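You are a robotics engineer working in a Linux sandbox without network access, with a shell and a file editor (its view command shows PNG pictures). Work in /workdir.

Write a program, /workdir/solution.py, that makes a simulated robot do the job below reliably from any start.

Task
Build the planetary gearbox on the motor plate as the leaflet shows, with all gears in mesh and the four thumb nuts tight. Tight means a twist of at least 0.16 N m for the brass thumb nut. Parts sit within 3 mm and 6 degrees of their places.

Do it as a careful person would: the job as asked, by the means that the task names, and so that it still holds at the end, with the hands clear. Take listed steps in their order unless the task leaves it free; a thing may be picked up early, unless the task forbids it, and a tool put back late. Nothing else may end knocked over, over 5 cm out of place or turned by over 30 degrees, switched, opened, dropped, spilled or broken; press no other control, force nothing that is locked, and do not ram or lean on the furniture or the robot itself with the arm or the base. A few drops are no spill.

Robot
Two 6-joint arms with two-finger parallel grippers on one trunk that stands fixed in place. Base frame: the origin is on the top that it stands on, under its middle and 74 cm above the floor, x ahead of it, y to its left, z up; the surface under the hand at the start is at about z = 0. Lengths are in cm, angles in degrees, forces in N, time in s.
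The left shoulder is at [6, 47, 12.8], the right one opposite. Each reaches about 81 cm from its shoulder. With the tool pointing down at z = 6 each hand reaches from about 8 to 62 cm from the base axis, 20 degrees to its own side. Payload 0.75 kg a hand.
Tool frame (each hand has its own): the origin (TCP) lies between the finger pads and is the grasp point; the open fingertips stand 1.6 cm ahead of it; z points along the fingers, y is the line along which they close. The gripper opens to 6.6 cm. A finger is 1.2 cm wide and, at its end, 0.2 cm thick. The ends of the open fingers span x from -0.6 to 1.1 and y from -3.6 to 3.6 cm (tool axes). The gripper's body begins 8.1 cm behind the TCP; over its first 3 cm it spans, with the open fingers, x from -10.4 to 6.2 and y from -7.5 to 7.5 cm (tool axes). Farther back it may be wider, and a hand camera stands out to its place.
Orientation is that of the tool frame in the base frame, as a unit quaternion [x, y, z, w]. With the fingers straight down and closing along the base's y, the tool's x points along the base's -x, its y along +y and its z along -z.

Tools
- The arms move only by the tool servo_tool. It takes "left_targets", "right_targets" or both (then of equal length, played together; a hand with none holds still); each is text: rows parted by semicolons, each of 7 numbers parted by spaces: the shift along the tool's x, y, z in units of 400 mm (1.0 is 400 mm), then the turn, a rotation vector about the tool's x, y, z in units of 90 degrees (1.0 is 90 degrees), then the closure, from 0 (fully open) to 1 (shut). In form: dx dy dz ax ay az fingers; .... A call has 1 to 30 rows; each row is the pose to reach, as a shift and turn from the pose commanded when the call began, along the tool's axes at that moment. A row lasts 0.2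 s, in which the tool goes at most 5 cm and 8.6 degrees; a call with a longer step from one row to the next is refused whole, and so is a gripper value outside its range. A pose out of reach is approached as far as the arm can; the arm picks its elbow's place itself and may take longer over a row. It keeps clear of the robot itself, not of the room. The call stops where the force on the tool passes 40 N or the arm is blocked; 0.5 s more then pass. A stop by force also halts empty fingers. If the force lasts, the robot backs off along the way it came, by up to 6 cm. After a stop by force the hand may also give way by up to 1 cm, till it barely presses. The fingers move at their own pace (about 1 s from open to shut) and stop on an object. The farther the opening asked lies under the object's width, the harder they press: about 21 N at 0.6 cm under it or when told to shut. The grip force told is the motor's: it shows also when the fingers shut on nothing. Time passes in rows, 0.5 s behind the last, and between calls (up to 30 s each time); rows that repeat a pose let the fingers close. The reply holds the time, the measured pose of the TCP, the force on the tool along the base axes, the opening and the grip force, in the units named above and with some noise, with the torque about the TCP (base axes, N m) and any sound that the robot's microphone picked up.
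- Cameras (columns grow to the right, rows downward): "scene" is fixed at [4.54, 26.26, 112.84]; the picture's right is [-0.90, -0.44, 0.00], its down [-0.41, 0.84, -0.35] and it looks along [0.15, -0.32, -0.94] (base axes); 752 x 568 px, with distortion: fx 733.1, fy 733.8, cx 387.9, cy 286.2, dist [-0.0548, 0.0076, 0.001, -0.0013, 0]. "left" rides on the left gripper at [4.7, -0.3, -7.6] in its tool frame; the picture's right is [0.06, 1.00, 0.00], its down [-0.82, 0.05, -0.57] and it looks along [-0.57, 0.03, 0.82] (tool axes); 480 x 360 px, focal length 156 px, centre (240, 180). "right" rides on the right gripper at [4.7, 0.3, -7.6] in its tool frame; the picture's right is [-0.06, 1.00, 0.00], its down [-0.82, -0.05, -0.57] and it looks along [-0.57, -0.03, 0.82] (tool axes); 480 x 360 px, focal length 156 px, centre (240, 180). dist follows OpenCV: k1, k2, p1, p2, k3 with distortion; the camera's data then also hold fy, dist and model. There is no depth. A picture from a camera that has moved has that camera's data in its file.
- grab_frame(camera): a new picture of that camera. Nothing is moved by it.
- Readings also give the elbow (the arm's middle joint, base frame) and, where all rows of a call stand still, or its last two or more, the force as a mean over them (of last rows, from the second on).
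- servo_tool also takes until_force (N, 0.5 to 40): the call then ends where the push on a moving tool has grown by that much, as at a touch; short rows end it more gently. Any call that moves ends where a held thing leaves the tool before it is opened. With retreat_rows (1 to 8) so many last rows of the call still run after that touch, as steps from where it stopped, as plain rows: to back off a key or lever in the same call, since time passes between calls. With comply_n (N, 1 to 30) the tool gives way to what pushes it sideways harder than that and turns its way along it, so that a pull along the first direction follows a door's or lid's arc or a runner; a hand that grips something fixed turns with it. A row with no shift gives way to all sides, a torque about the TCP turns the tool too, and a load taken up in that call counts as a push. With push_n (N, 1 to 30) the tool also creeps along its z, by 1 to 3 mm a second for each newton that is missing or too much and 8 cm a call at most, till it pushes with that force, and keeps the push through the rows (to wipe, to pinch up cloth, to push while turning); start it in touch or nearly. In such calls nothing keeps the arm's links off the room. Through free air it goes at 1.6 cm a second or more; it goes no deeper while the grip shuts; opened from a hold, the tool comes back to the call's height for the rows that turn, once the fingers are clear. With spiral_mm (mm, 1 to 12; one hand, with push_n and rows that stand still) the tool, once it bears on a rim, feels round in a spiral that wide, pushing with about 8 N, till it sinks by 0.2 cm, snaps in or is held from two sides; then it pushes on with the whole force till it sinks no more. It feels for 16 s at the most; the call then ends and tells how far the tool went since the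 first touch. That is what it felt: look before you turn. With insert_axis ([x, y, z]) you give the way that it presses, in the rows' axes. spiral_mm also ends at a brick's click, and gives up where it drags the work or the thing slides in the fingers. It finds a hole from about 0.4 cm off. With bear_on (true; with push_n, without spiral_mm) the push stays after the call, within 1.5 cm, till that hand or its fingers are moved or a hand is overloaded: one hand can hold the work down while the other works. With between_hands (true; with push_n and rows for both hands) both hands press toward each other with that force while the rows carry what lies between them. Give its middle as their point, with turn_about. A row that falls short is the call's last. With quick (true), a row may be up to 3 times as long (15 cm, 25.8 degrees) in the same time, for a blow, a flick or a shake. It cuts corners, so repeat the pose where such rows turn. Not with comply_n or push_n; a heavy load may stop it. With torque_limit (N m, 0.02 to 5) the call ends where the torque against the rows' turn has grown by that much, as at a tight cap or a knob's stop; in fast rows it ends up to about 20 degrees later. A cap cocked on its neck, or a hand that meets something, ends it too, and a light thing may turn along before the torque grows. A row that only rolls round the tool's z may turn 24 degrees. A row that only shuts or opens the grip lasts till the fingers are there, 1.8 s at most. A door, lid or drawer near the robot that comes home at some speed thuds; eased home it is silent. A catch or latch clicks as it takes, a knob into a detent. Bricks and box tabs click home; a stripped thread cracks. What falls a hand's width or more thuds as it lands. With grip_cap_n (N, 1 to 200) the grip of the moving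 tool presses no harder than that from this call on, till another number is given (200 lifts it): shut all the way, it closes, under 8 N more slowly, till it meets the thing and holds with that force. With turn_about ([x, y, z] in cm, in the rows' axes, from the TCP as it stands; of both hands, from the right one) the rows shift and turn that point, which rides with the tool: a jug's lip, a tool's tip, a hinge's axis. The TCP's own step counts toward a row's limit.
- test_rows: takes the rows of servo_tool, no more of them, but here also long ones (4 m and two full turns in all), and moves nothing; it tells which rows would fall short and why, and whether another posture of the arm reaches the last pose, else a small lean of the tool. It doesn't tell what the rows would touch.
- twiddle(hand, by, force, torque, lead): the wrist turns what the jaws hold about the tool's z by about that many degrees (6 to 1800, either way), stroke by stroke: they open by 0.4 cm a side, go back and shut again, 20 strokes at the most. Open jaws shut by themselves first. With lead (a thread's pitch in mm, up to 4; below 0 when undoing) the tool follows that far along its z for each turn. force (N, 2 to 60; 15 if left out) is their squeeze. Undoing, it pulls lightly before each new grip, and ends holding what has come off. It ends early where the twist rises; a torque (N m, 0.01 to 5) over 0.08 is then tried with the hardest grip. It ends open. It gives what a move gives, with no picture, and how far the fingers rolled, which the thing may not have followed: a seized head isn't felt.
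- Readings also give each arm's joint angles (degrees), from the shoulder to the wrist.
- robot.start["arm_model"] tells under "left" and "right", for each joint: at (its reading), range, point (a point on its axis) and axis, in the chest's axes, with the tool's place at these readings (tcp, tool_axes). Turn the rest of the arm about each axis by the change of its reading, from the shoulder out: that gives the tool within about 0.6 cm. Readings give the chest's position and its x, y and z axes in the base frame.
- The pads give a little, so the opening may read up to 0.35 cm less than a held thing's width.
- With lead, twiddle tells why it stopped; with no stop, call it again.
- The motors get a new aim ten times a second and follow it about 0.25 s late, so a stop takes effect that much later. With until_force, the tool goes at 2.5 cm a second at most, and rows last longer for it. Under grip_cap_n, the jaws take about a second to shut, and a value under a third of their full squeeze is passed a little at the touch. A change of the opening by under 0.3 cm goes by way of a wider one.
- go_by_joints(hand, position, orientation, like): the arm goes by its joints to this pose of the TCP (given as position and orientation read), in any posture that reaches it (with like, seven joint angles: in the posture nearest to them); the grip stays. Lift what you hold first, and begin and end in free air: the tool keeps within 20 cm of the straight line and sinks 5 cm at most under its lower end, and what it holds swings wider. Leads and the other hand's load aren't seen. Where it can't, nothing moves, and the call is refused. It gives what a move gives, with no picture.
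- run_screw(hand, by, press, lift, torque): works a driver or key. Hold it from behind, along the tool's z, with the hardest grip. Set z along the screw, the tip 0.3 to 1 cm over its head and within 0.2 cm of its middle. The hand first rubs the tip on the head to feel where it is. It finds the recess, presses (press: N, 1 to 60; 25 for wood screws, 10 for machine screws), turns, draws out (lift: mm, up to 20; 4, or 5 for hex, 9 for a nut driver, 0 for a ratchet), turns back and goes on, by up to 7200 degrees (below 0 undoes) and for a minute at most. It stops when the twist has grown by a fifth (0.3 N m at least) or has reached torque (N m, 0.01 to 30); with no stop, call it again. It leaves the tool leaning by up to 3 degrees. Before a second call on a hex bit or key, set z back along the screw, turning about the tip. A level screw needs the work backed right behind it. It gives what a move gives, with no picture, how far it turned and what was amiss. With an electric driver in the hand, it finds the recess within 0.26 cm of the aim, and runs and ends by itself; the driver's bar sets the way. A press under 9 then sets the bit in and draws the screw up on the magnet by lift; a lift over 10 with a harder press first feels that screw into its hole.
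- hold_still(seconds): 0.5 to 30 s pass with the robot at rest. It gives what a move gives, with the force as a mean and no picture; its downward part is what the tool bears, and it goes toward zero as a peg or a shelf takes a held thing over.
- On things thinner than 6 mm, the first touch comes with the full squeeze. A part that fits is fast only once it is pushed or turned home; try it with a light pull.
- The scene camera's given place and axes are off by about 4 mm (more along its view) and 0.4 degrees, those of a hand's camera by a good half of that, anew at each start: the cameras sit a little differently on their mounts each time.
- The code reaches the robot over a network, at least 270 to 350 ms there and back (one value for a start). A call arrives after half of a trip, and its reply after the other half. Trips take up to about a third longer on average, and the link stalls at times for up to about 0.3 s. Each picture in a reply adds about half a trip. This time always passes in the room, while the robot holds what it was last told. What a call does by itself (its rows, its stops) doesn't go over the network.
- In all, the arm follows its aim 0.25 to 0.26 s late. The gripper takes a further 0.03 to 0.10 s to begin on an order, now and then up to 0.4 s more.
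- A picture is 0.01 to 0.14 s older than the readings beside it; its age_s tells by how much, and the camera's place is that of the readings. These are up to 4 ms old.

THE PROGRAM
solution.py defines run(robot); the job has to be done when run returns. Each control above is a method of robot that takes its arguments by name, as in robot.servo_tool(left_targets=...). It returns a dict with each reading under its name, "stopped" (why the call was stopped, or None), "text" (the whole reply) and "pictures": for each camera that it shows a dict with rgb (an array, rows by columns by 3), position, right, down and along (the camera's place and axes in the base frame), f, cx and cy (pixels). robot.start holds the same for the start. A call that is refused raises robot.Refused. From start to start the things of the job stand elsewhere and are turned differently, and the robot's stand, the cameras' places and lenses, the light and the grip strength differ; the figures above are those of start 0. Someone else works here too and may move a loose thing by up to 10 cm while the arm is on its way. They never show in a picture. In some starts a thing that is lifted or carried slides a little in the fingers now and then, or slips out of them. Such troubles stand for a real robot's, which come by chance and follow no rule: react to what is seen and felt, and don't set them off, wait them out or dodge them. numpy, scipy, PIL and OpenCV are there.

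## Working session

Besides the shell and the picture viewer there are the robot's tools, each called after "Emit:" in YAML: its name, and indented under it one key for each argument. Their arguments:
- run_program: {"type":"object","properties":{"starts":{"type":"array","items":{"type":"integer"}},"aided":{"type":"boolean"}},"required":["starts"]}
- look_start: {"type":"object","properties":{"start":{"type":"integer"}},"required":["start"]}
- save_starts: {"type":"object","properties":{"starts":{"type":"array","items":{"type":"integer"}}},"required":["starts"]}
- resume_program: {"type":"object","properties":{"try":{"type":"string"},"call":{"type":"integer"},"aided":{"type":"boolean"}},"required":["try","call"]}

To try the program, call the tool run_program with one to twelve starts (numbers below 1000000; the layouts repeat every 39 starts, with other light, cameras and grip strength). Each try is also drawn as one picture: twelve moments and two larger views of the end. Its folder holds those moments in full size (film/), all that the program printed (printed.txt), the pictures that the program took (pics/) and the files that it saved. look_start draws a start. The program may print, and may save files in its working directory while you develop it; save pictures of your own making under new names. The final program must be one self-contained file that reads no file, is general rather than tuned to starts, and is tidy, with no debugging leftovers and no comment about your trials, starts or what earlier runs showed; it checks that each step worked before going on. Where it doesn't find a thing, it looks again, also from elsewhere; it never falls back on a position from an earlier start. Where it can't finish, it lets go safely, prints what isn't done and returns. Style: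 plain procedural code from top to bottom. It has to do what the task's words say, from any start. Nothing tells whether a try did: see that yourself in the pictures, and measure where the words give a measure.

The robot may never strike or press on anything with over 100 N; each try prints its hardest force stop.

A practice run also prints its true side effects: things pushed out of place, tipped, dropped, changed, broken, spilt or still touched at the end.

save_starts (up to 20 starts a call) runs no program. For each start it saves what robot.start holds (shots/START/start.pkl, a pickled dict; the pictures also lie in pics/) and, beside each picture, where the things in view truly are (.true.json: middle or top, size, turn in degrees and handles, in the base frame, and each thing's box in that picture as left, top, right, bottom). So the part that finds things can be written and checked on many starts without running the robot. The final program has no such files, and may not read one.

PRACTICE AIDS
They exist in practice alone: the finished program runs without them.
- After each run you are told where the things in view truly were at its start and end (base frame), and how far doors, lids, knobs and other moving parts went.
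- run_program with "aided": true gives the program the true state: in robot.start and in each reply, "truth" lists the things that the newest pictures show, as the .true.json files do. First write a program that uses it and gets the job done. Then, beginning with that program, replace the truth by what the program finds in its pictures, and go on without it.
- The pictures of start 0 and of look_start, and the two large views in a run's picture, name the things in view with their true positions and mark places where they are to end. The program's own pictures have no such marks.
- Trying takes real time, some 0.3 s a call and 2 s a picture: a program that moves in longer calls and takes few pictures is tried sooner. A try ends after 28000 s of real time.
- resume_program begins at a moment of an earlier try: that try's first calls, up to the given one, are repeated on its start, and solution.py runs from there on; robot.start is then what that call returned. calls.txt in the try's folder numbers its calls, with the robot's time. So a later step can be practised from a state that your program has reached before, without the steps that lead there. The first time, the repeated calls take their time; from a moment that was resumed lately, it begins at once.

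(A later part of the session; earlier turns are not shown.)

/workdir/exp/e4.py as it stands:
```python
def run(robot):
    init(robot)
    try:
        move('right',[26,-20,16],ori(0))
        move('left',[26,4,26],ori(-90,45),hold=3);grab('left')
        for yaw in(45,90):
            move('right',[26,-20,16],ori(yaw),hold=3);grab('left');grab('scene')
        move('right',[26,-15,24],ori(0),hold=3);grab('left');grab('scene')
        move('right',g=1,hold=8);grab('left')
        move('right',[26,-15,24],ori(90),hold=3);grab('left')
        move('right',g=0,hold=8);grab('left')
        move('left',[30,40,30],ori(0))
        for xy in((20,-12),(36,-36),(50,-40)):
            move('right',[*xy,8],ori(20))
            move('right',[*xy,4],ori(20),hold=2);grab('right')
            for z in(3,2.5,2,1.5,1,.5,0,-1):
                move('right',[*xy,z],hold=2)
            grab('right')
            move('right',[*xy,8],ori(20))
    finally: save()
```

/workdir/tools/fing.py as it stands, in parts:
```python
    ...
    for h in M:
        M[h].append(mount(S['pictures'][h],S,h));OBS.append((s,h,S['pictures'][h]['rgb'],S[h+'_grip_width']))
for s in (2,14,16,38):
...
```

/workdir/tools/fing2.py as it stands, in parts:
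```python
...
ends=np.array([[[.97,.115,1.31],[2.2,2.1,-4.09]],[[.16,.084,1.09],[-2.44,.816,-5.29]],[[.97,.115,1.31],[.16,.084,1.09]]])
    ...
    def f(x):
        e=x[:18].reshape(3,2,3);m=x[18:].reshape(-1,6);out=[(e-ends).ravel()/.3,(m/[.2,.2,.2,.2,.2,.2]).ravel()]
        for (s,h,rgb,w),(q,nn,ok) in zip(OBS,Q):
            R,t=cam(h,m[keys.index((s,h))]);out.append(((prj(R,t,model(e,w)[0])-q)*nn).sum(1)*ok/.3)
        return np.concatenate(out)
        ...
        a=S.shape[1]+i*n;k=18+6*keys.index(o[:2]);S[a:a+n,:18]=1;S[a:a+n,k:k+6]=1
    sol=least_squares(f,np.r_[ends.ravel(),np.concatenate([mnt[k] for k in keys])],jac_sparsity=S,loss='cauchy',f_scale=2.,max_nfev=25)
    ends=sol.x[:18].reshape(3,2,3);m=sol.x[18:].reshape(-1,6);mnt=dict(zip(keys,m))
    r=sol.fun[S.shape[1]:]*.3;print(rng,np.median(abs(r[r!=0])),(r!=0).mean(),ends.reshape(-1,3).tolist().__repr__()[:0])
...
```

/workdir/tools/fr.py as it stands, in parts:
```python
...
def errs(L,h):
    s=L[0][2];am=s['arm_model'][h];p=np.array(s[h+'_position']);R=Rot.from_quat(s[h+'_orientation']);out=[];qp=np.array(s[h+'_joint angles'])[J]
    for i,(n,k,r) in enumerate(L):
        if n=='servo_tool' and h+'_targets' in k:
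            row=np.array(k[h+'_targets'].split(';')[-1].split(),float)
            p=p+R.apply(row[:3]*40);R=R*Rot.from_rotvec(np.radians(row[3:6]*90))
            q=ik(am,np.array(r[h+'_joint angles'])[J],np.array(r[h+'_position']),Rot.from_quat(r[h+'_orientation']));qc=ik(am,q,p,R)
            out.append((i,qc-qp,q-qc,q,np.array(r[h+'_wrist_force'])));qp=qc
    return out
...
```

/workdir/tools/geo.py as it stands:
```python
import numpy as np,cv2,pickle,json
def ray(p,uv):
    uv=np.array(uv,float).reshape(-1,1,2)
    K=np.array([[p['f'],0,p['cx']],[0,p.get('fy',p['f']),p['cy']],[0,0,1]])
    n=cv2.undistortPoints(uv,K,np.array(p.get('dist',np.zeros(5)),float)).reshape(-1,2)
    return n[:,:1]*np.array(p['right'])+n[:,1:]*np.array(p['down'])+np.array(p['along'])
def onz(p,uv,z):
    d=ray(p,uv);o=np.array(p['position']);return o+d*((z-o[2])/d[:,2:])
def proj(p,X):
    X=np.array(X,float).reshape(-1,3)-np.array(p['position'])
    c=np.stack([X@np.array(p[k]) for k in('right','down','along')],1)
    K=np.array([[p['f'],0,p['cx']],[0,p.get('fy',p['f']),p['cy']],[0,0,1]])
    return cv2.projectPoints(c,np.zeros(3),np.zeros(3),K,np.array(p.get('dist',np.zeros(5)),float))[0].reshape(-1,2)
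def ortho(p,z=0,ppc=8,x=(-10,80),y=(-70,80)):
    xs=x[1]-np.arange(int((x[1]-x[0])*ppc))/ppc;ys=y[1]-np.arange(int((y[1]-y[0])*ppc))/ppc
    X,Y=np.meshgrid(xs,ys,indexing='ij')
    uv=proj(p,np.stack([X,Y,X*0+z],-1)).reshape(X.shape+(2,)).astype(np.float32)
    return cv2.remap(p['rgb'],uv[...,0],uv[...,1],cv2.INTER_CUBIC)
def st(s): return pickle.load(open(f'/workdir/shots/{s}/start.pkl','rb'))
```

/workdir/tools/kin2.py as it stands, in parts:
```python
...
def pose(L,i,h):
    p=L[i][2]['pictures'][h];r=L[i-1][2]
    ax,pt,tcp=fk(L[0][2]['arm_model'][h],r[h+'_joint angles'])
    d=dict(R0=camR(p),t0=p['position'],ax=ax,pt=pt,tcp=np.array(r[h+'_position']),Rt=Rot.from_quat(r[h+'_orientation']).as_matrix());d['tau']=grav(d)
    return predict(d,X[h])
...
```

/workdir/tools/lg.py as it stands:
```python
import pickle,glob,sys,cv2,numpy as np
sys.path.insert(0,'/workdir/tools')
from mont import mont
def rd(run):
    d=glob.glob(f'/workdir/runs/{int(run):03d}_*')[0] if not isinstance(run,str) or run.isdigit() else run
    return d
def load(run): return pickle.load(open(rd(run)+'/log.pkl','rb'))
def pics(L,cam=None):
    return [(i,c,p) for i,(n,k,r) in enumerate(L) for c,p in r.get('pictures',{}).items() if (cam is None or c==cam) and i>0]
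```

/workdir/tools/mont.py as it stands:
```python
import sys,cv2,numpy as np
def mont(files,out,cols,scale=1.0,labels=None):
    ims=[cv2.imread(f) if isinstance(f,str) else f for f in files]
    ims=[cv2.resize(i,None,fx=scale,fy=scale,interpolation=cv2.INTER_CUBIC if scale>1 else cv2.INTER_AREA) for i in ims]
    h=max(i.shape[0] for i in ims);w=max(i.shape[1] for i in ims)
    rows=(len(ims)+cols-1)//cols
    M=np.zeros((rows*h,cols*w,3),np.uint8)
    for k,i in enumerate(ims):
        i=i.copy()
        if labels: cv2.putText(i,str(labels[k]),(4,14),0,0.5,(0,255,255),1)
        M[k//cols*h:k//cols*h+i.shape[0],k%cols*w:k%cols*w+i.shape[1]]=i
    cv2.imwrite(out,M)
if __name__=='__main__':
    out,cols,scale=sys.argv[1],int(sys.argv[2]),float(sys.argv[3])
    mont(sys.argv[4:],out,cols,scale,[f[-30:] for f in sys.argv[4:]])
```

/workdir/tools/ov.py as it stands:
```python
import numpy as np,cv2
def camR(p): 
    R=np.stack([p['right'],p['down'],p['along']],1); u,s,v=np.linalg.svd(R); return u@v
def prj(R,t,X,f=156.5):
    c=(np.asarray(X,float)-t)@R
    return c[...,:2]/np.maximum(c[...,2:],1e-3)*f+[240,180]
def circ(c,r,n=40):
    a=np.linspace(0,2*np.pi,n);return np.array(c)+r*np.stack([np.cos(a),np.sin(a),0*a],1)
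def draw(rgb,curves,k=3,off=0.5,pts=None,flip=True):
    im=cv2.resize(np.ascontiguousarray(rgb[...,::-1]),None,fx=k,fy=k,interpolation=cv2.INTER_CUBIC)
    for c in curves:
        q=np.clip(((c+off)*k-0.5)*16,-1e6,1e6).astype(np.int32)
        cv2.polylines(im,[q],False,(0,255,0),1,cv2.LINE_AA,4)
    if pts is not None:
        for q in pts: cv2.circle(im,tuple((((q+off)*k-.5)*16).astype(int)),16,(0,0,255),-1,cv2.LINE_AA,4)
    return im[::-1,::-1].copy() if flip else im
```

```bash
cd /workdir; sed -i 's/(50,-40)/(52,-20)/; s/(36,-36)/(40,-38)/' exp/e4.py; cat src/devlib.py exp/e4.py > solution.py
python - <<'E'
import re
s=open('tools/fing2.py').read()
s=s.replace("""    sol=least_squares(f,np.r_[ends.ravel(),np.concatenate([mnt[k] for k in keys])],jac_sparsity=S,loss='cauchy',f_scale=2.,max_nfev=25)
""","""    from scipy.optimize._numdiff import approx_derivative,group_columns
    class sol: pass
    x=np.r_[ends.ravel(),np.concatenate([mnt[k] for k in keys])];gr=group_columns(S)
    for it in range(5):
        r=f(x);Jm=approx_derivative(f,x,method='2-point',abs_step=1e-5,sparsity=(S,gr)).toarray();w_=1/(1+(r/rng)**2);w_[:len(x)]=1
        x=x-np.linalg.solve(Jm.T@(Jm*w_[:,None]),Jm.T@(w_*r))
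    sol.x=x;sol.fun=f(x)
""")
open('tools/fing2.py','w').write(s)
E
python tools/fing2.py
```

```text
59.3825 5.7368045
71.58402 15.041999
9 0.11713093725951818 0.8357142857142857 
5 0.10603216944323723 0.8162946428571428 
2.5 0.09402253221144416 0.8087053571428572 
2 0.09464210644298611 0.82421875 
[[[ 0.788  0.117  1.819]
  [ 1.899  2.462 -3.686]]

 [[-0.311  0.054  1.041]
  [-2.987  0.795 -6.238]]

 [[ 1.139  0.005  1.565]
  [ 0.113 -0.008  1.543]]]
left [-0.017  0.224 -0.007  0.005 -0.062 -0.015] [0.112 0.152 0.125 0.163 0.125 0.248]
right [ 0.006 -0.063  0.056 -0.004  0.     0.015] [0.133 0.111 0.148 0.17  0.134 0.233]
2 left [ 0.092  0.334 -0.039 -0.158 -0.217  0.108] [-0.019  0.049  0.001]
2 right [-0.203  0.053  0.116 -0.095  0.127  0.206] [-0.079 -0.004  0.009]
14 left [ 0.196  0.263 -0.046 -0.045 -0.122 -0.03 ] [-0.167 -0.012 -0.001]
14 right [ 0.038 -0.109  0.192  0.213  0.066 -0.179] [-0.09  -0.122 -0.01 ]
16 left [ 0.007 -0.061 -0.021 -0.129  0.19  -0.159] [-0.01   0.071 -0.018]
16 right [ 0.007 -0.12   0.089 -0.383  0.058  0.459] [-0.084  0.086 -0.011]
38 left [-0.058  0.235 -0.104 -0.126 -0.205  0.351] [ 0.064 -0.109 -0.009]
38 right [-0.011  0.036  0.174  0.005 -0.039  0.089] [ 0.12   0.005 -0.011]
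[ 0.05  0.04 -0.01 -0.03 -0.02 -0.01 -0.02  0.01 -0.03  0.01 -0.    0.01 -0.02  0.01  0.01 -0.01 -0.01 -0.01  0.01 -0.    0.01  0.03  0.02  0.04  0.03  0.03  0.05  0.
  0.   -0.05 -0.05 -0.    0.02  0.01  0.02  0.07  0.02 -0.   -0.02 -0.01  0.01  0.01 -0.    0.03  0.02  0.04  0.02 -0.    0.01  0.03  0.03 -0.01 -0.02  0.04  0.02  0.01
  0.05  0.05  0.03  0.02 -0.    0.02  0.02  0.02 -0.   -0.    0.    0.02 -0.06 -0.01]
```

Emit:
run_program:
  starts: [2]
  aided: true

```text
start 2: the program ran to its end; ended at 90 s after 58 calls; force stops 4, the hardest at 53 N; side effects: none; picture: runs/009_start2/film.png
truly, at the start (base frame, cm): sun gear middle [34.2, -29.5, 1.7], turned 80.0 degrees; planet bearing middle [27.5, -16.0, 0.6], turned -174.0 degrees; planet gear middle [10.2, 0.9, 1.2], turned 71.0 degrees; pin spacer middle [32.7, -20.0, 1.3], turned -85.0 degrees; planet bearing middle [21.1, 0.8, 0.6], turned 140.0 degrees; planet gear middle [47.2, -29.8, 1.2], turned -169.0 degrees; pin spacer middle [21.0, -28.7, 1.3], turned -6.0 degrees; planet bearing middle [12.1, -20.8, 0.6], turned 116.0 degrees; planet gear middle [12.2, -10.7, 1.2], turned 61.0 degrees; pin spacer middle [29.7, -35.8, 1.3], turned -178.0 degrees; planet bearing middle [49.1, 6.5, 0.6], turned -75.0 degrees; planet gear middle [42.5, -18.3, 1.2], turned 152.0 degrees; pin spacer middle [14.6, -24.8, 1.3], turned -14.0 degrees; ring gear middle [26.3, 22.9, 1.2], turned -89.0 degrees; cross brace middle [43.5, 16.7, 0.5], turned -178.0 degrees; brass thumb nut middle [59.1, 27.5, 0.9], turned -176.0 degrees
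truly, at the end (base frame, cm): sun gear middle [34.2, -29.5, 1.7], turned 80.0 degrees; planet bearing middle [27.5, -16.0, 0.6], turned -174.0 degrees; planet gear middle [10.2, 0.9, 1.2], turned 71.0 degrees; pin spacer middle [32.7, -20.0, 1.3], turned -85.0 degrees; planet bearing middle [21.1, 0.8, 0.6], turned 140.0 degrees; planet gear middle [47.2, -29.8, 1.2], turned -169.0 degrees; pin spacer middle [21.0, -28.7, 1.3], turned -6.0 degrees; planet bearing middle [12.1, -20.8, 0.6], turned 116.0 degrees; planet gear middle [12.2, -10.7, 1.2], turned 61.0 degrees; pin spacer middle [29.7, -35.8, 1.3], turned -178.0 degrees; planet bearing middle [49.1, 6.5, 0.6], turned -75.0 degrees; planet gear middle [42.5, -18.3, 1.2], turned 152.0 degrees; pin spacer middle [14.6, -24.8, 1.3], turned -14.0 degrees; ring gear middle [26.3, 22.9, 1.2], turned -89.0 degrees; cross brace middle [43.5, 16.7, 0.5], turned -178.0 degrees; brass thumb nut middle [59.1, 27.5, 0.9], turned -176.0 degrees
```

```bash
cd /workdir; cut -c1-230 runs/009_start2/trace.txt | head -24; cat > /tmp/a.py <<'E'
import sys;sys.path.insert(0,'tools')
from lg import *
L=load(9)
P=pics(L,'left')
mont([np.ascontiguousarray((255*(p['rgb']/255.)**.5).astype(np.uint8)[::-1,::-1,::-1]) for i,c,p in P[:6]],'view/a.png',3,1.25,[i for i,c,p in P])
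E
python /tmp/a.py
```

```text
  1  right t 2.3 cmd [ 26. -20.  16.] err [ 0.1  -0.05  0.29] [ 0.  -0.3  0.3] F [0.3, 0.7, 1.2] T [-0.05, 0.1, -0.03] w 6.6 0.2 None {}
  2  left t 6.9 cmd [26.  4. 26.] err [ 0.01  0.33 -0.69] [ 1.3 -0.1  0.3] F [-1.9, 3.0, -0.2] T [0.1, 0.01, -0.09] w 6.6 0.1 None {}
  4  right t 10.1 cmd [ 26. -20.  16.] err [ 0.1  -0.05  0.12] [-0.1 -0.4 -0.2] F [0.1, 0.2, 1.5] T [0.01, -0.08, 0.01] w 6.6 0.1 None {}
  7  right t 13.7 cmd [ 26. -20.  16.] err [ 0.07 -0.05  0.08] [-0.2 -0.3 -0.3] F [0.2, 0.6, 0.5] T [-0.02, -0.06, -0.01] w 6.6 0.1 None {}
 10  right t 18.7 cmd [ 26. -15.  24.] err [ 0.02 -0.23 -0.2 ] [-0.3 -0.2  0. ] F [-2.0, -2.7, -1.8] T [0.07, -0.09, 0.02] w 6.6 0.1 None {}
 13  right t 23.1 cmd [ 26. -15.  24.] err [-0.06 -0.13 -0.14] [-0.3 -0.2  0. ] F [-2.1, -2.3, -1.3] T [0.02, -0.02, -0.01] w 0.0 22.1 None {}
 15  right t 27.4 cmd [ 26. -15.  24.] err [-0.04 -0.1  -0.12] [-0.6 -0.3 -0.1] F [-0.5, -0.6, -0.6] T [0.02, -0.06, -0.02] w 0.0 21.7 None {}
 17  right t 31.4 cmd [ 26. -15.  24.] err [-0.03 -0.07 -0.11] [-0.6 -0.2 -0.1] F [-1.1, -0.8, -0.4] T [-0.01, -0.07, 0.03] w 6.6 0.0 None {}
 19  left t 35.4 cmd [30. 40. 30.] err [-0.18 -0.17 -0.18] [ 0.2 -0.1 -0.6] F [-1.5, 0.6, -2.6] T [-0.05, -0.06, 0.01] w 6.6 0.0 None {}
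 20  right t 38.0 cmd [ 20. -12.   8.] err [0.33 0.01 0.3 ] [-0.  -0.5  0.1] F [0.6, -0.1, 1.0] T [-0.08, 0.06, -0.01] w 6.6 0.0 None {}
 21  right t 39.6 cmd [ 20. -12.   4.] err [0.31 0.01 0.24] [-0.  -0.5  0. ] F [-0.3, 0.5, 1.1] T [-0.08, 0.04, -0.05] w 6.6 0.0 None {}
 23  right t 41.5 cmd [ 20. -12.   3.] err [0.32 0.   0.25] [-0.  -0.5  0. ] F [0.0, 0.6, 1.8] T [-0.08, 0.07, -0.06] w 6.6 0.0 None {}
 24  right t 43.0 cmd [ 20.  -12.    2.5] err [ 0.3  -0.04  0.26] [-0.  -0.5  0. ] F [-0.1, 0.7, 1.7] T [-0.11, 0.03, -0.01] w 6.6 0.0 None {}
 25  right t 44.4 cmd [ 20. -12.   2.] err [0.34 0.04 0.29] [-0.  -0.5  0. ] F [-0.4, 0.3, 1.2] T [-0.08, 0.05, -0.02] w 6.6 0.2 None {}
 26  right t 45.9 cmd [ 20.  -12.    1.5] err [0.34 0.02 0.19] [-0.  -0.5  0. ] F [0.3, 1.1, 1.1] T [-0.08, 0.05, -0.02] w 6.6 0.1 None {}
 27  right t 47.3 cmd [ 20. -12.   1.] err [0.34 0.02 0.57] [-0.  -0.6 -0.3] F [-0.6, -1.4, 16.4] T [-0.68, -0.1, -0.13] w 6.6 0.1 None {}
 28  right t 48.8 cmd [ 20.  -12.    0.5] err [0.35 0.02 1.07] [ 0.1 -0.6 -0.4] F [-4.1, -6.9, 27.8] T [-1.13, -0.06, -0.16] w 6.6 0.3 None {}
 29  right t 50.1 cmd [ 20. -12.   0.] err [0.34 0.02 1.58] [ 0.1 -0.7 -0.4] F [0.5, -1.2, 0.2] T [-0.01, -0.02, -0.02] w 6.6 0.0 stopped in row 3 (right hand): the force on the tool passed its limit at 45 N (the readings are from
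 30  right t 51.3 cmd [ 20. -12.  -1.] err [0.39 0.03 2.6 ] [ 0.4 -0.4 -1.1] F [-0.6, 0.5, 2.4] T [-0.05, 0.01, -0.03] w 6.6 0.1 stopped in row 3 (right hand): the force on the tool passed its limit at 53 N (the readings are from 
 32  right t 53.3 cmd [ 20. -12.   8.] err [-0.07 -0.33 -0.89] [-0.9  0.3  0.2] F [-0.4, -0.2, -2.1] T [0.05, -0.08, -0.01] w 6.6 0.0 None {'stops so far': '2, the hardest at 53 N'}
 33  right t 56.3 cmd [ 40. -38.   8.] err [-0.26  0.15 -0.17] [0.6 0.6 0.3] F [-3.1, -1.5, 0.3] T [0.01, -0.1, 0.0] w 6.6 0.0 None {'stops so far': '2, the hardest at 53 N'}
 34  right t 58.0 cmd [ 40. -38.   4.] err [0.21 0.29 0.15] [0.7 0.  0.4] F [1.5, 0.1, 2.1] T [-0.08, 0.09, 0.01] w 6.6 0.1 None {'stops so far': '2, the hardest at 53 N'}
 36  right t 60.0 cmd [ 40. -38.   3.] err [0.19 0.27 0.12] [0.7 0.  0.3] F [0.7, 0.2, 1.2] T [-0.05, 0.07, 0.0] w 6.6 0.0 None {'stops so far': '2, the hardest at 53 N'}
 37  right t 61.4 cmd [ 40.  -38.    2.5] err [0.21 0.3  0.07] [0.7 0.1 0.3] F [-0.2, -0.3, 1.2] T [-0.05, 0.06, 0.0] w 6.6 0.1 None {'stops so far': '2, the hardest at 53 N'}
```

View /workdir/view/a.png

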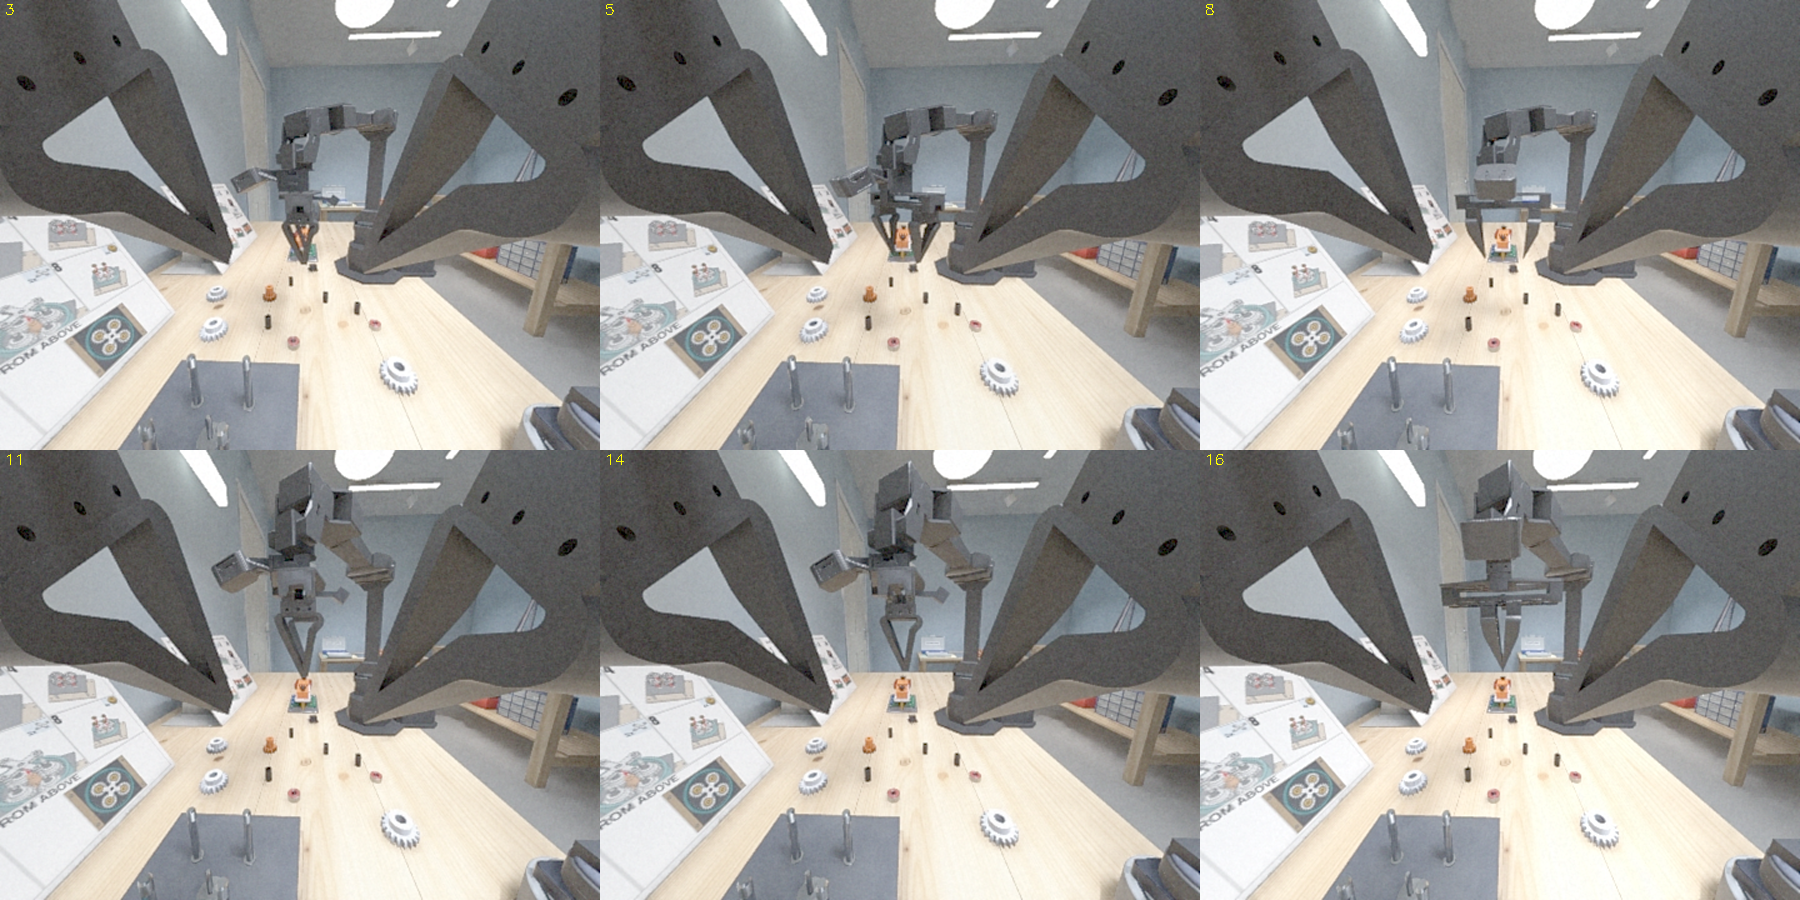

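```bash
cd /workdir; cut -c1-150 runs/009_start2/trace.txt | tail -19; cat > /tmp/a.py <<'E'
import sys;sys.path.insert(0,'tools')
from lg import *
L=load(9)
print(L[29][2]['text'][:1500])
P=pics(L,'left')
mont([np.ascontiguousarray((255*(p['rgb']/255.)**.6).astype(np.uint8)[::-1,::-1,::-1][0:200,150:330]) for i,c,p in P[3:7]],'view/a.png',4,2.6,[i for i,c,p in P[3:]])
import kin2
from ov import *
for i in (11,16):
    R,t=kin2.pose(L,i,'left');print(i,t,R[:,2],prj(R,t,[26,-15,23.8]))
E
python /tmp/a.py
```

```text
 37  right t 61.4 cmd [ 40.  -38.    2.5] err [0.21 0.3  0.07] [0.7 0.1 0.3] F [-0.2, -0.3, 1.2] T [-0.05, 0.06, 0.0] w 6.6 0.1 None {'stops so far': 
 38  right t 62.9 cmd [ 40. -38.   2.] err [0.21 0.31 0.16] [0.7 0.  0.3] F [0.1, -0.2, 2.5] T [-0.04, 0.09, 0.04] w 6.6 0.1 None {'stops so far': '2,
 39  right t 64.3 cmd [ 40.  -38.    1.5] err [0.24 0.3  0.22] [0.7 0.  0.3] F [0.7, -0.6, 5.4] T [-0.16, 0.05, 0.0] w 6.6 0.0 None {'stops so far': '
 40  right t 65.8 cmd [ 40. -38.   1.] err [0.29 0.31 0.7 ] [ 0.8 -0.1 -0.5] F [-4.8, -2.5, 21.2] T [-0.71, 0.15, -0.18] w 6.59 0.0 None {'stops so fa
 41  right t 67.2 cmd [ 40.  -38.    0.5] err [0.3  0.28 1.18] [ 0.8 -0.4 -1.1] F [-10.5, -2.4, 33.7] T [-1.18, 0.25, -0.35] w 6.58 0.0 None {'stops s
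 42  right t 68.5 cmd [ 40. -38.   0.] err [0.32 0.29 1.71] [ 0.8 -0.6 -1.4] F [-1.8, 0.6, 3.3] T [-0.13, -0.13, 0.0] w 6.59 0.1 stopped in row 3 (rig
 43  right t 69.7 cmd [ 40. -38.  -1.] err [0.44 0.31 2.73] [ 0.1 -0.6 -2.2] F [-1.1, 0.6, 3.0] T [-0.14, -0.13, 0.04] w 6.59 0.0 stopped in row 3 (ri
 45  right t 71.6 cmd [ 40. -38.   8.] err [-0.28 -0.09 -0.84] [-0.2  0.9 -0.2] F [0.0, -0.1, -1.5] T [0.02, -0.06, 0.0] w 6.6 0.1 None {'stops so far
 46  right t 74.1 cmd [ 52. -20.   8.] err [-0.22 -0.15 -0.11] [-0.2 -0.   0.1] F [-5.0, -3.2, -0.1] T [0.02, -0.01, -0.02] w 6.6 0.1 None {'stops so 
 47  right t 75.8 cmd [ 52. -20.   4.] err [0.16 0.32 0.76] [ 0.2 -1.2  0.4] F [-1.5, -0.4, 6.8] T [0.08, -0.74, -0.01] w 6.6 0.1 None {'stops so far'
 49  right t 77.7 cmd [ 52. -20.   3.] err [0.17 0.36 0.8 ] [ 0.2 -1.2  0.4] F [-1.8, -0.4, 6.8] T [0.07, -0.84, -0.05] w 6.6 0.0 None {'stops so far'
 50  right t 79.1 cmd [ 52.  -20.    2.5] err [0.2  0.38 0.85] [ 0.2 -1.4  0.4] F [-2.8, 0.1, 6.3] T [0.09, -0.73, -0.05] w 6.6 0.1 None {'stops so fa
 51  right t 80.6 cmd [ 52. -20.   2.] err [0.24 0.41 0.9 ] [ 0.2 -1.4  0.3] F [-3.7, -1.0, 7.9] T [0.17, -1.22, -0.01] w 6.6 0.2 None {'stops so far'
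 52  right t 82.0 cmd [ 52.  -20.    1.5] err [0.28 0.56 1.35] [ 0.5 -1.7 -0.1] F [-6.3, -1.8, 11.3] T [0.32, -1.8, -0.18] w 6.6 0.1 None {'stops so f
 53  right t 83.4 cmd [ 52. -20.   1.] err [0.41 0.72 1.71] [ 0.7 -2.2 -0.2] F [-7.7, -2.5, 13.3] T [0.45, -2.2, -0.23] w 6.6 0.1 None {'stops so far'
 54  right t 84.8 cmd [ 52.  -20.    0.5] err [0.49 0.86 2.13] [ 1.1 -2.7 -0.3] F [-8.0, -3.0, 16.7] T [0.54, -2.65, -0.28] w 6.6 0.0 None {'stops so 
 55  right t 86.3 cmd [ 52. -20.   0.] err [0.59 0.98 2.55] [ 1.4 -3.1 -0.3] F [-11.6, -3.3, 18.9] T [0.6, -2.98, -0.34] w 6.6 0.0 None {'stops so far
 56  right t 87.8 cmd [ 52. -20.  -1.] err [0.82 1.26 3.36] [ 1.8 -4.  -0.3] F [-13.7, -4.5, 22.7] T [0.71, -3.63, -0.39] w 6.6 0.1 None {'stops so fa
 58  right t 89.9 cmd [ 52. -20.   8.] err [-0.29 -0.19 -1.67] [-1.2  1.3  0.2] F [0.4, 0.9, -2.0] T [-0.01, -0.08, 0.0] w 6.6 0.0 None {'stops so far
clock: 50.1
left_position: [29.89, 39.89, 29.96]
left_orientation: [0.001, 1.0, 0.002, 0.002]
left_wrist_force: [0.3, -0.9, 0.2]
left_mean force: [-1.89, 0.08, -1.85]
left_wrist_torque: [-0.01, 0.04, 0.0]
left_grip_width: 6.6
left_grasp_force: 0.2
left_joint angles: [16.7, -19.3, 0.0, 96.1, -0.2, 103.1, 16.5]
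left_elbow: [1.89, 48.19, 43.1]
right_position: [20.34, -11.98, 1.58]
right_orientation: [-0.17, 0.985, 0.0, 0.006]
right_wrist_force: [0.5, -1.2, 0.2]
right_mean force: [-5.96, -10.14, 37.92]
right_wrist_torque: [-0.01, -0.02, -0.02]
right_grip_width: 6.6
right_grasp_force: 0.0
right_joint angles: [68.1, 16.1, 0.0, 111.8, -0.7, 51.7, 48.9]
right_elbow: [11.2, -33.99, 39.99]
right joints allow a turn about the tool's z of: [120.0, -220.0]
chest position: [0.0, 0.01, 12.8]
chest axes: [[1.0, 0.0, 0.0], [0.0, 1.0, 0.0], [0.0, 0.0, 1.0]]
stops so far: 1, the hardest at 45 N
stopped in row 3 (right hand): the force on the tool passed its limit at 45 N (the readings are from after the stop); the commanded pose is now the measured one
11 [25.52 12.39 28.03] [ 0.04 -0.98 -0.21] [236.18 189.45]
16 [25.51 12.33 28.16] [ 0.04 -0.98 -0.21] [237.18 188.85]
```

View /workdir/view/a.png

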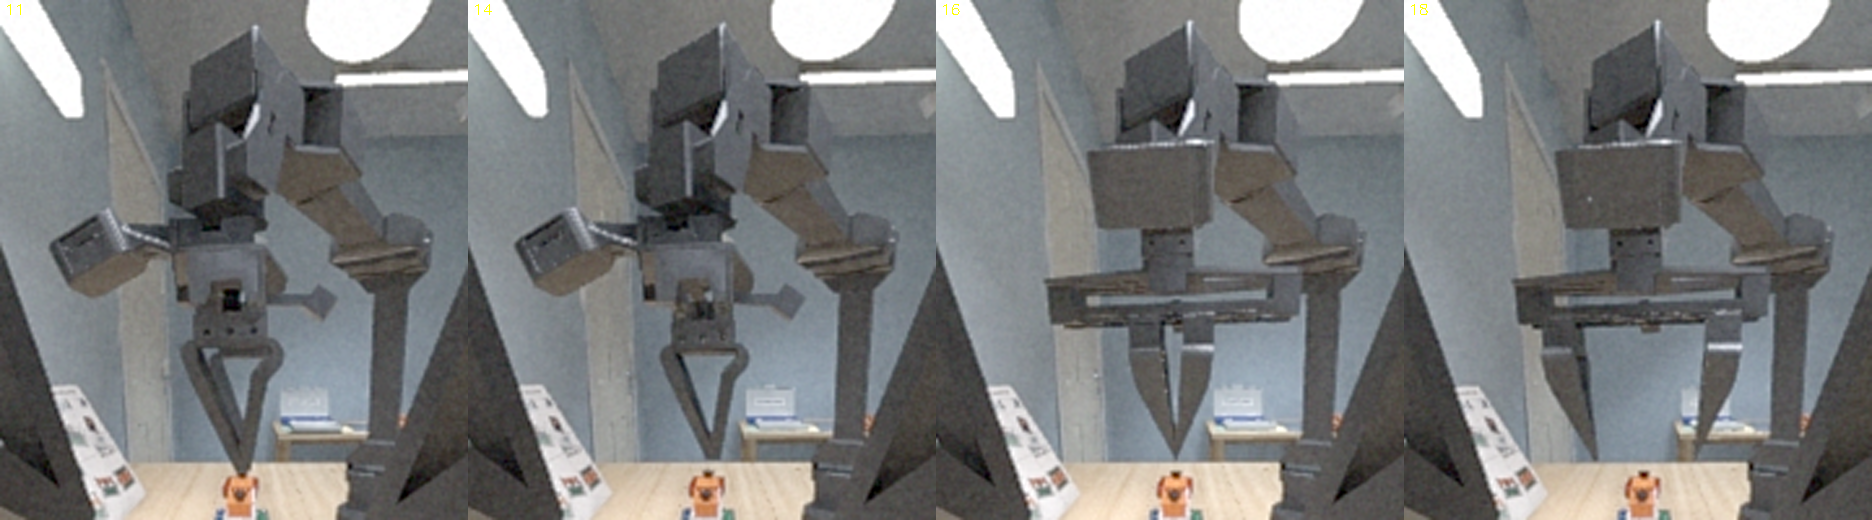

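```bash
cd /workdir; cat > /tmp/a.py <<'E'
import sys;sys.path.insert(0,'tools')
from geo import *
np.set_printoptions(precision=3,suppress=True,linewidth=170)
for s in (0,1,2,5,17,30):
    S=st(s)
    for h in('left','right'):
        a=S['arm_model'][h];print(s,h,a['point'][0],a['point'][1],S['chest position'],np.linalg.norm(np.subtract(a['point'][3],a['point'][1])),np.linalg.norm(np.subtract(a['point'][5],a['point'][3])),np.linalg.norm(np.subtract(a['point'][5],a['tcp'])))
print(a['range']);print(S.keys());print({k:v for k,v in S['pictures']['left'].items() if k!='rgb'})
E
python /tmp/a.py
```

```text
0 left [6.0, 47.0, -4.8] [6.0, 47.0, 0.0] [-0.01, 0.01, 12.8] 30.589243207376022 29.99420944115714 19.97238844004392
0 right [6.0, -47.0, -4.8] [6.0, -47.0, 0.0] [-0.01, 0.01, 12.8] 30.585854573642372 30.005802772130593 19.971812636813915
1 left [6.0, 47.0, -4.8] [6.0, 47.0, 0.0] [-0.02, -0.02, 12.8] 30.58809245441762 29.998729973117197 19.97281652646917
1 right [6.0, -47.0, -4.8] [6.0, -47.0, 0.0] [-0.02, -0.02, 12.8] 30.59124384525742 30.004954590867158 19.97220568690399
2 left [6.0, 47.0, -4.8] [6.0, 47.0, 0.0] [0.0, 0.01, 12.8] 30.593340778672733 29.999378326892042 19.972128078900358
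2 right [6.0, -47.0, -4.8] [6.0, -47.0, 0.0] [0.0, 0.01, 12.8] 30.59107386150411 29.997943262830535 19.981744168115053
5 left [6.0, 47.0, -4.8] [6.0, 47.0, 0.0] [0.0, 0.01, 12.8] 30.58901763705399 29.999688331714385 19.972976743590323
5 right [6.0, -47.0, -4.8] [6.0, -47.0, 0.0] [0.0, 0.01, 12.8] 30.58860899092994 29.995401314201484 19.971264356569915
17 left [6.0, 47.0, -4.8] [6.0, 47.0, 0.0] [0.02, 0.0, 12.79] 30.589686170341796 30.00249489625821 19.972213197339947
17 right [6.0, -47.0, -4.8] [6.0, -47.0, 0.0] [0.02, 0.0, 12.79] 30.584986512993595 30.004274695449645 19.9728265400769
30 left [6.0, 47.0, -4.8] [6.0, 47.0, 0.0] [-0.0, -0.01, 12.8] 30.582318420943825 30.005729452889494 19.973046838176693
30 right [6.0, -47.0, -4.8] [6.0, -47.0, 0.0] [-0.0, -0.01, 12.8] 30.585248078117658 29.99951499607952 19.972007911073938
[[-175.0, 175.0], [-104.0, 70.0], [0.0, 0.0], [2.0, 178.0], [-175.0, 175.0], [-105.0, 126.0], [-175.0, 175.0]]
dict_keys(['stopped', 'text', 'clock', 'left_position', 'left_orientation', 'left_wrist_force', 'left_wrist_torque', 'left_grip_width', 'left_grasp_force', 'left_joint angles', 'left_elbow', 'right_position', 'right_orientation', 'right_wrist_force', 'right_wrist_torque', 'right_grip_width', 'right_grasp_force', 'right_joint angles', 'right_elbow', 'chest position', 'chest axes', 'pictures', 'arm_model'])
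{'position': array([23.84,  3.95, 33.71]), 'right': array([-0.056,  0.998,  0.016]), 'down': array([0.821, 0.037, 0.569]), 'along': array([ 0.568,  0.045, -0.822]), 'f': 156.5, 'cx': 240.0, 'cy': 180.0, 'age_s': 0.114}
```

```bash
cd /workdir; cat > /tmp/a.py <<'E'
import sys;sys.path.insert(0,'tools')
from lg import *;from ov import *
from scipy.spatial.transform import Rotation as Rot
np.set_printoptions(precision=3,suppress=True,linewidth=170)
for s in (2,14):
  L=load(f'runs/007_start{s}')
  for h in('left','right'):
    o=[]
    for i,c,p in pics(L,h):
        r=L[i-1][2];Rt=Rot.from_quat(r[h+'_orientation']).as_matrix()
        o.append(np.r_[Rt.T@(p['position']-np.array(r[h+'_position'])),np.degrees(Rot.from_matrix(Rt.T@camR(p)).as_rotvec())])
    o=np.array(o);print(s,h,o.mean(0),o.std(0));
    if s==2: print(o[[0,1,2,3,4,-6,-5,-4,-3,-2,-1]])
L=load(6)
for i in range(1,16):
    n,k,r=L[i]
    print(i,n,r.get('right_position'),r.get('right_orientation'),r.get('left_position'),[ (c,p['position'],p['age_s']) for c,p in r.get('pictures',{}).items()])
print(L[7][2].keys())
E
python /tmp/a.py
```

```text
2 left [  4.729  -0.216  -7.595 -28.051 -26.432  83.628] [0.047 0.038 0.022 0.053 0.051 0.054]
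[[  4.701  -0.204  -7.599 -27.971 -26.382  83.616]
 [  4.69   -0.169  -7.633 -27.975 -26.407  83.651]
 [  4.704  -0.198  -7.589 -28.117 -26.359  83.558]
 [  4.711  -0.195  -7.594 -27.986 -26.444  83.682]
 [  4.697  -0.202  -7.584 -28.029 -26.436  83.559]
 [  4.674  -0.204  -7.56  -28.228 -26.413  83.63 ]
 [  4.669  -0.209  -7.562 -28.081 -26.396  83.657]
 [  4.669  -0.199  -7.562 -28.079 -26.39   83.684]
 [  4.669  -0.208  -7.562 -28.091 -26.352  83.6  ]
 [  4.679  -0.198  -7.602 -28.096 -26.352  83.611]
 [  4.669  -0.197  -7.622 -28.087 -26.363  83.627]]
2 right [  4.609   0.244  -7.595 -26.874 -28.508  90.23 ] [0.044 0.059 0.023 0.053 0.049 0.039]
[[  4.57    0.255  -7.603 -26.888 -28.466  90.263]
 [  4.598   0.261  -7.601 -26.88  -28.527  90.239]
 [  4.61    0.251  -7.619 -26.864 -28.515  90.235]
 [  4.576   0.248  -7.603 -26.867 -28.453  90.23 ]
 [  4.573   0.261  -7.581 -26.863 -28.521  90.229]
 [  4.574   0.314  -7.61  -26.766 -28.53   90.237]
 [  4.585   0.304  -7.631 -26.83  -28.457  90.199]
 [  4.574   0.313  -7.621 -26.795 -28.511  90.278]
 [  4.614   0.324  -7.611 -26.796 -28.539  90.266]
 [  4.624   0.334  -7.601 -26.782 -28.576  90.245]
 [  4.624   0.318  -7.602 -26.869 -28.525  90.258]]
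14 left [  4.624  -0.189  -7.602 -27.993 -26.397  83.596] [0.081 0.059 0.026 0.076 0.1   0.068]
14 right [  4.686   0.13   -7.614 -26.901 -28.429  90.236] [0.099 0.032 0.024 0.068 0.062 0.052]
1 servo_tool [33.12, -36.49, 30.81] [-0.001, 1.0, -0.003, -0.006] [30.25, 47.04, 30.06] []
2 servo_tool [30.21, -47.05, 30.0] [0.002, 1.0, 0.001, -0.005] [30.13, 47.06, 30.01] []
3 grab_frame None None None [('scene', array([-13.42,  11.6 , 144.56]), 0.081)]
4 servo_tool [31.78, -25.2, 21.84] [0.001, 1.0, -0.003, -0.002] [30.09, 47.05, 29.98] []
5 grab_frame None None None [('right', array([ 27.21, -24.81,  29.45]), 0.041)]
6 servo_tool [31.95, -6.12, 19.79] [0.0, 1.0, -0.004, 0.002] [30.07, 47.03, 29.96] []
7 grab_frame None None None [('right', array([27.37, -5.75, 27.39]), 0.026)]
8 servo_tool [35.43, -2.07, 15.85] [0.002, 1.0, -0.004, 0.002] [30.05, 47.03, 29.95] []
9 grab_frame None None None [('right', array([30.81, -1.71, 23.43]), 0.032)]
10 servo_tool [35.5, -1.98, 12.56] [0.001, 1.0, -0.006, 0.0] [30.04, 47.02, 29.95] []
11 grab_frame None None None [('right', array([30.9 , -1.58, 20.19]), 0.051)]
12 servo_tool [38.11, -2.19, 12.85] [0.004, 1.0, -0.004, 0.001] [30.02, 47.02, 29.95] []
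13 grab_frame None None None [('right', array([33.5 , -1.78, 20.46]), 0.02)]
14 servo_tool [35.73, -2.09, 11.53] [-0.474, 0.88, -0.01, -0.011] [30.0, 47.01, 29.94] []
15 grab_frame None None None [('right', array([33.1 , -5.59, 19.27]), 0.028)]
dict_keys(['stopped', 'text', 'taken', 'pictures'])
```

```bash
cd /workdir; cat > /tmp/a.py <<'E'
import sys;sys.path.insert(0,'tools')
from lg import *;from ov import *
from scipy.spatial.transform import Rotation as Rot
np.set_printoptions(precision=3,suppress=True,linewidth=170)
for s in (2,14,16,38):
  L=load(f'runs/007_start{s}')
  for h in('left','right'):
    A=[];b=[]
    for i,c,p in pics(L,h):
        r=L[i-1][2];Rt=Rot.from_quat(r[h+'_orientation']).as_matrix()
        A.append(np.c_[Rt,np.eye(3)[:,:2]]);b.append(p['position']-np.array(r[h+'_position']))
    A=np.concatenate(A);b=np.concatenate(b);x=np.linalg.lstsq(A,b,rcond=None)[0];e=(A@x-b).reshape(-1,3)
    print(s,h,x,e.std(0))
    if s==14: print(e[::3,:2].T)
E
python /tmp/a.py
```

```text
2 left [ 4.699 -0.28  -7.592  0.039  0.082] [0.015 0.014 0.019]
2 right [ 4.698  0.278 -7.602  0.111  0.042] [0.019 0.016 0.016]
14 left [ 4.7   -0.282 -7.607  0.155  0.001] [0.019 0.016 0.021]
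[[-0.01  -0.013 -0.01   0.044 -0.018  0.01   0.009  0.018  0.021 -0.059 -0.007  0.001  0.01   0.006 -0.015  0.001]
 [-0.002 -0.011  0.005 -0.02   0.011  0.018  0.026 -0.001  0.002 -0.052  0.019  0.021 -0.011 -0.027 -0.022  0.005]]
14 right [ 4.692  0.27  -7.615  0.12  -0.126] [0.016 0.019 0.014]
[[-0.002  0.032 -0.033  0.016  0.032  0.001 -0.006 -0.006  0.002 -0.021  0.003  0.    -0.004  0.027  0.038  0.003]
 [ 0.016 -0.003 -0.024 -0.028 -0.02  -0.006  0.007 -0.03   0.004 -0.044 -0.022  0.01   0.036 -0.02  -0.009  0.016]]
16 left [ 4.706 -0.281 -7.596 -0.008  0.094] [0.014 0.016 0.014]
16 right [ 4.696  0.285 -7.603  0.091  0.092] [0.016 0.016 0.019]
38 left [ 4.701 -0.275 -7.592 -0.088 -0.053] [0.02  0.016 0.018]
38 right [ 4.692  0.279 -7.596 -0.118  0.03 ] [0.015 0.015 0.018]
```

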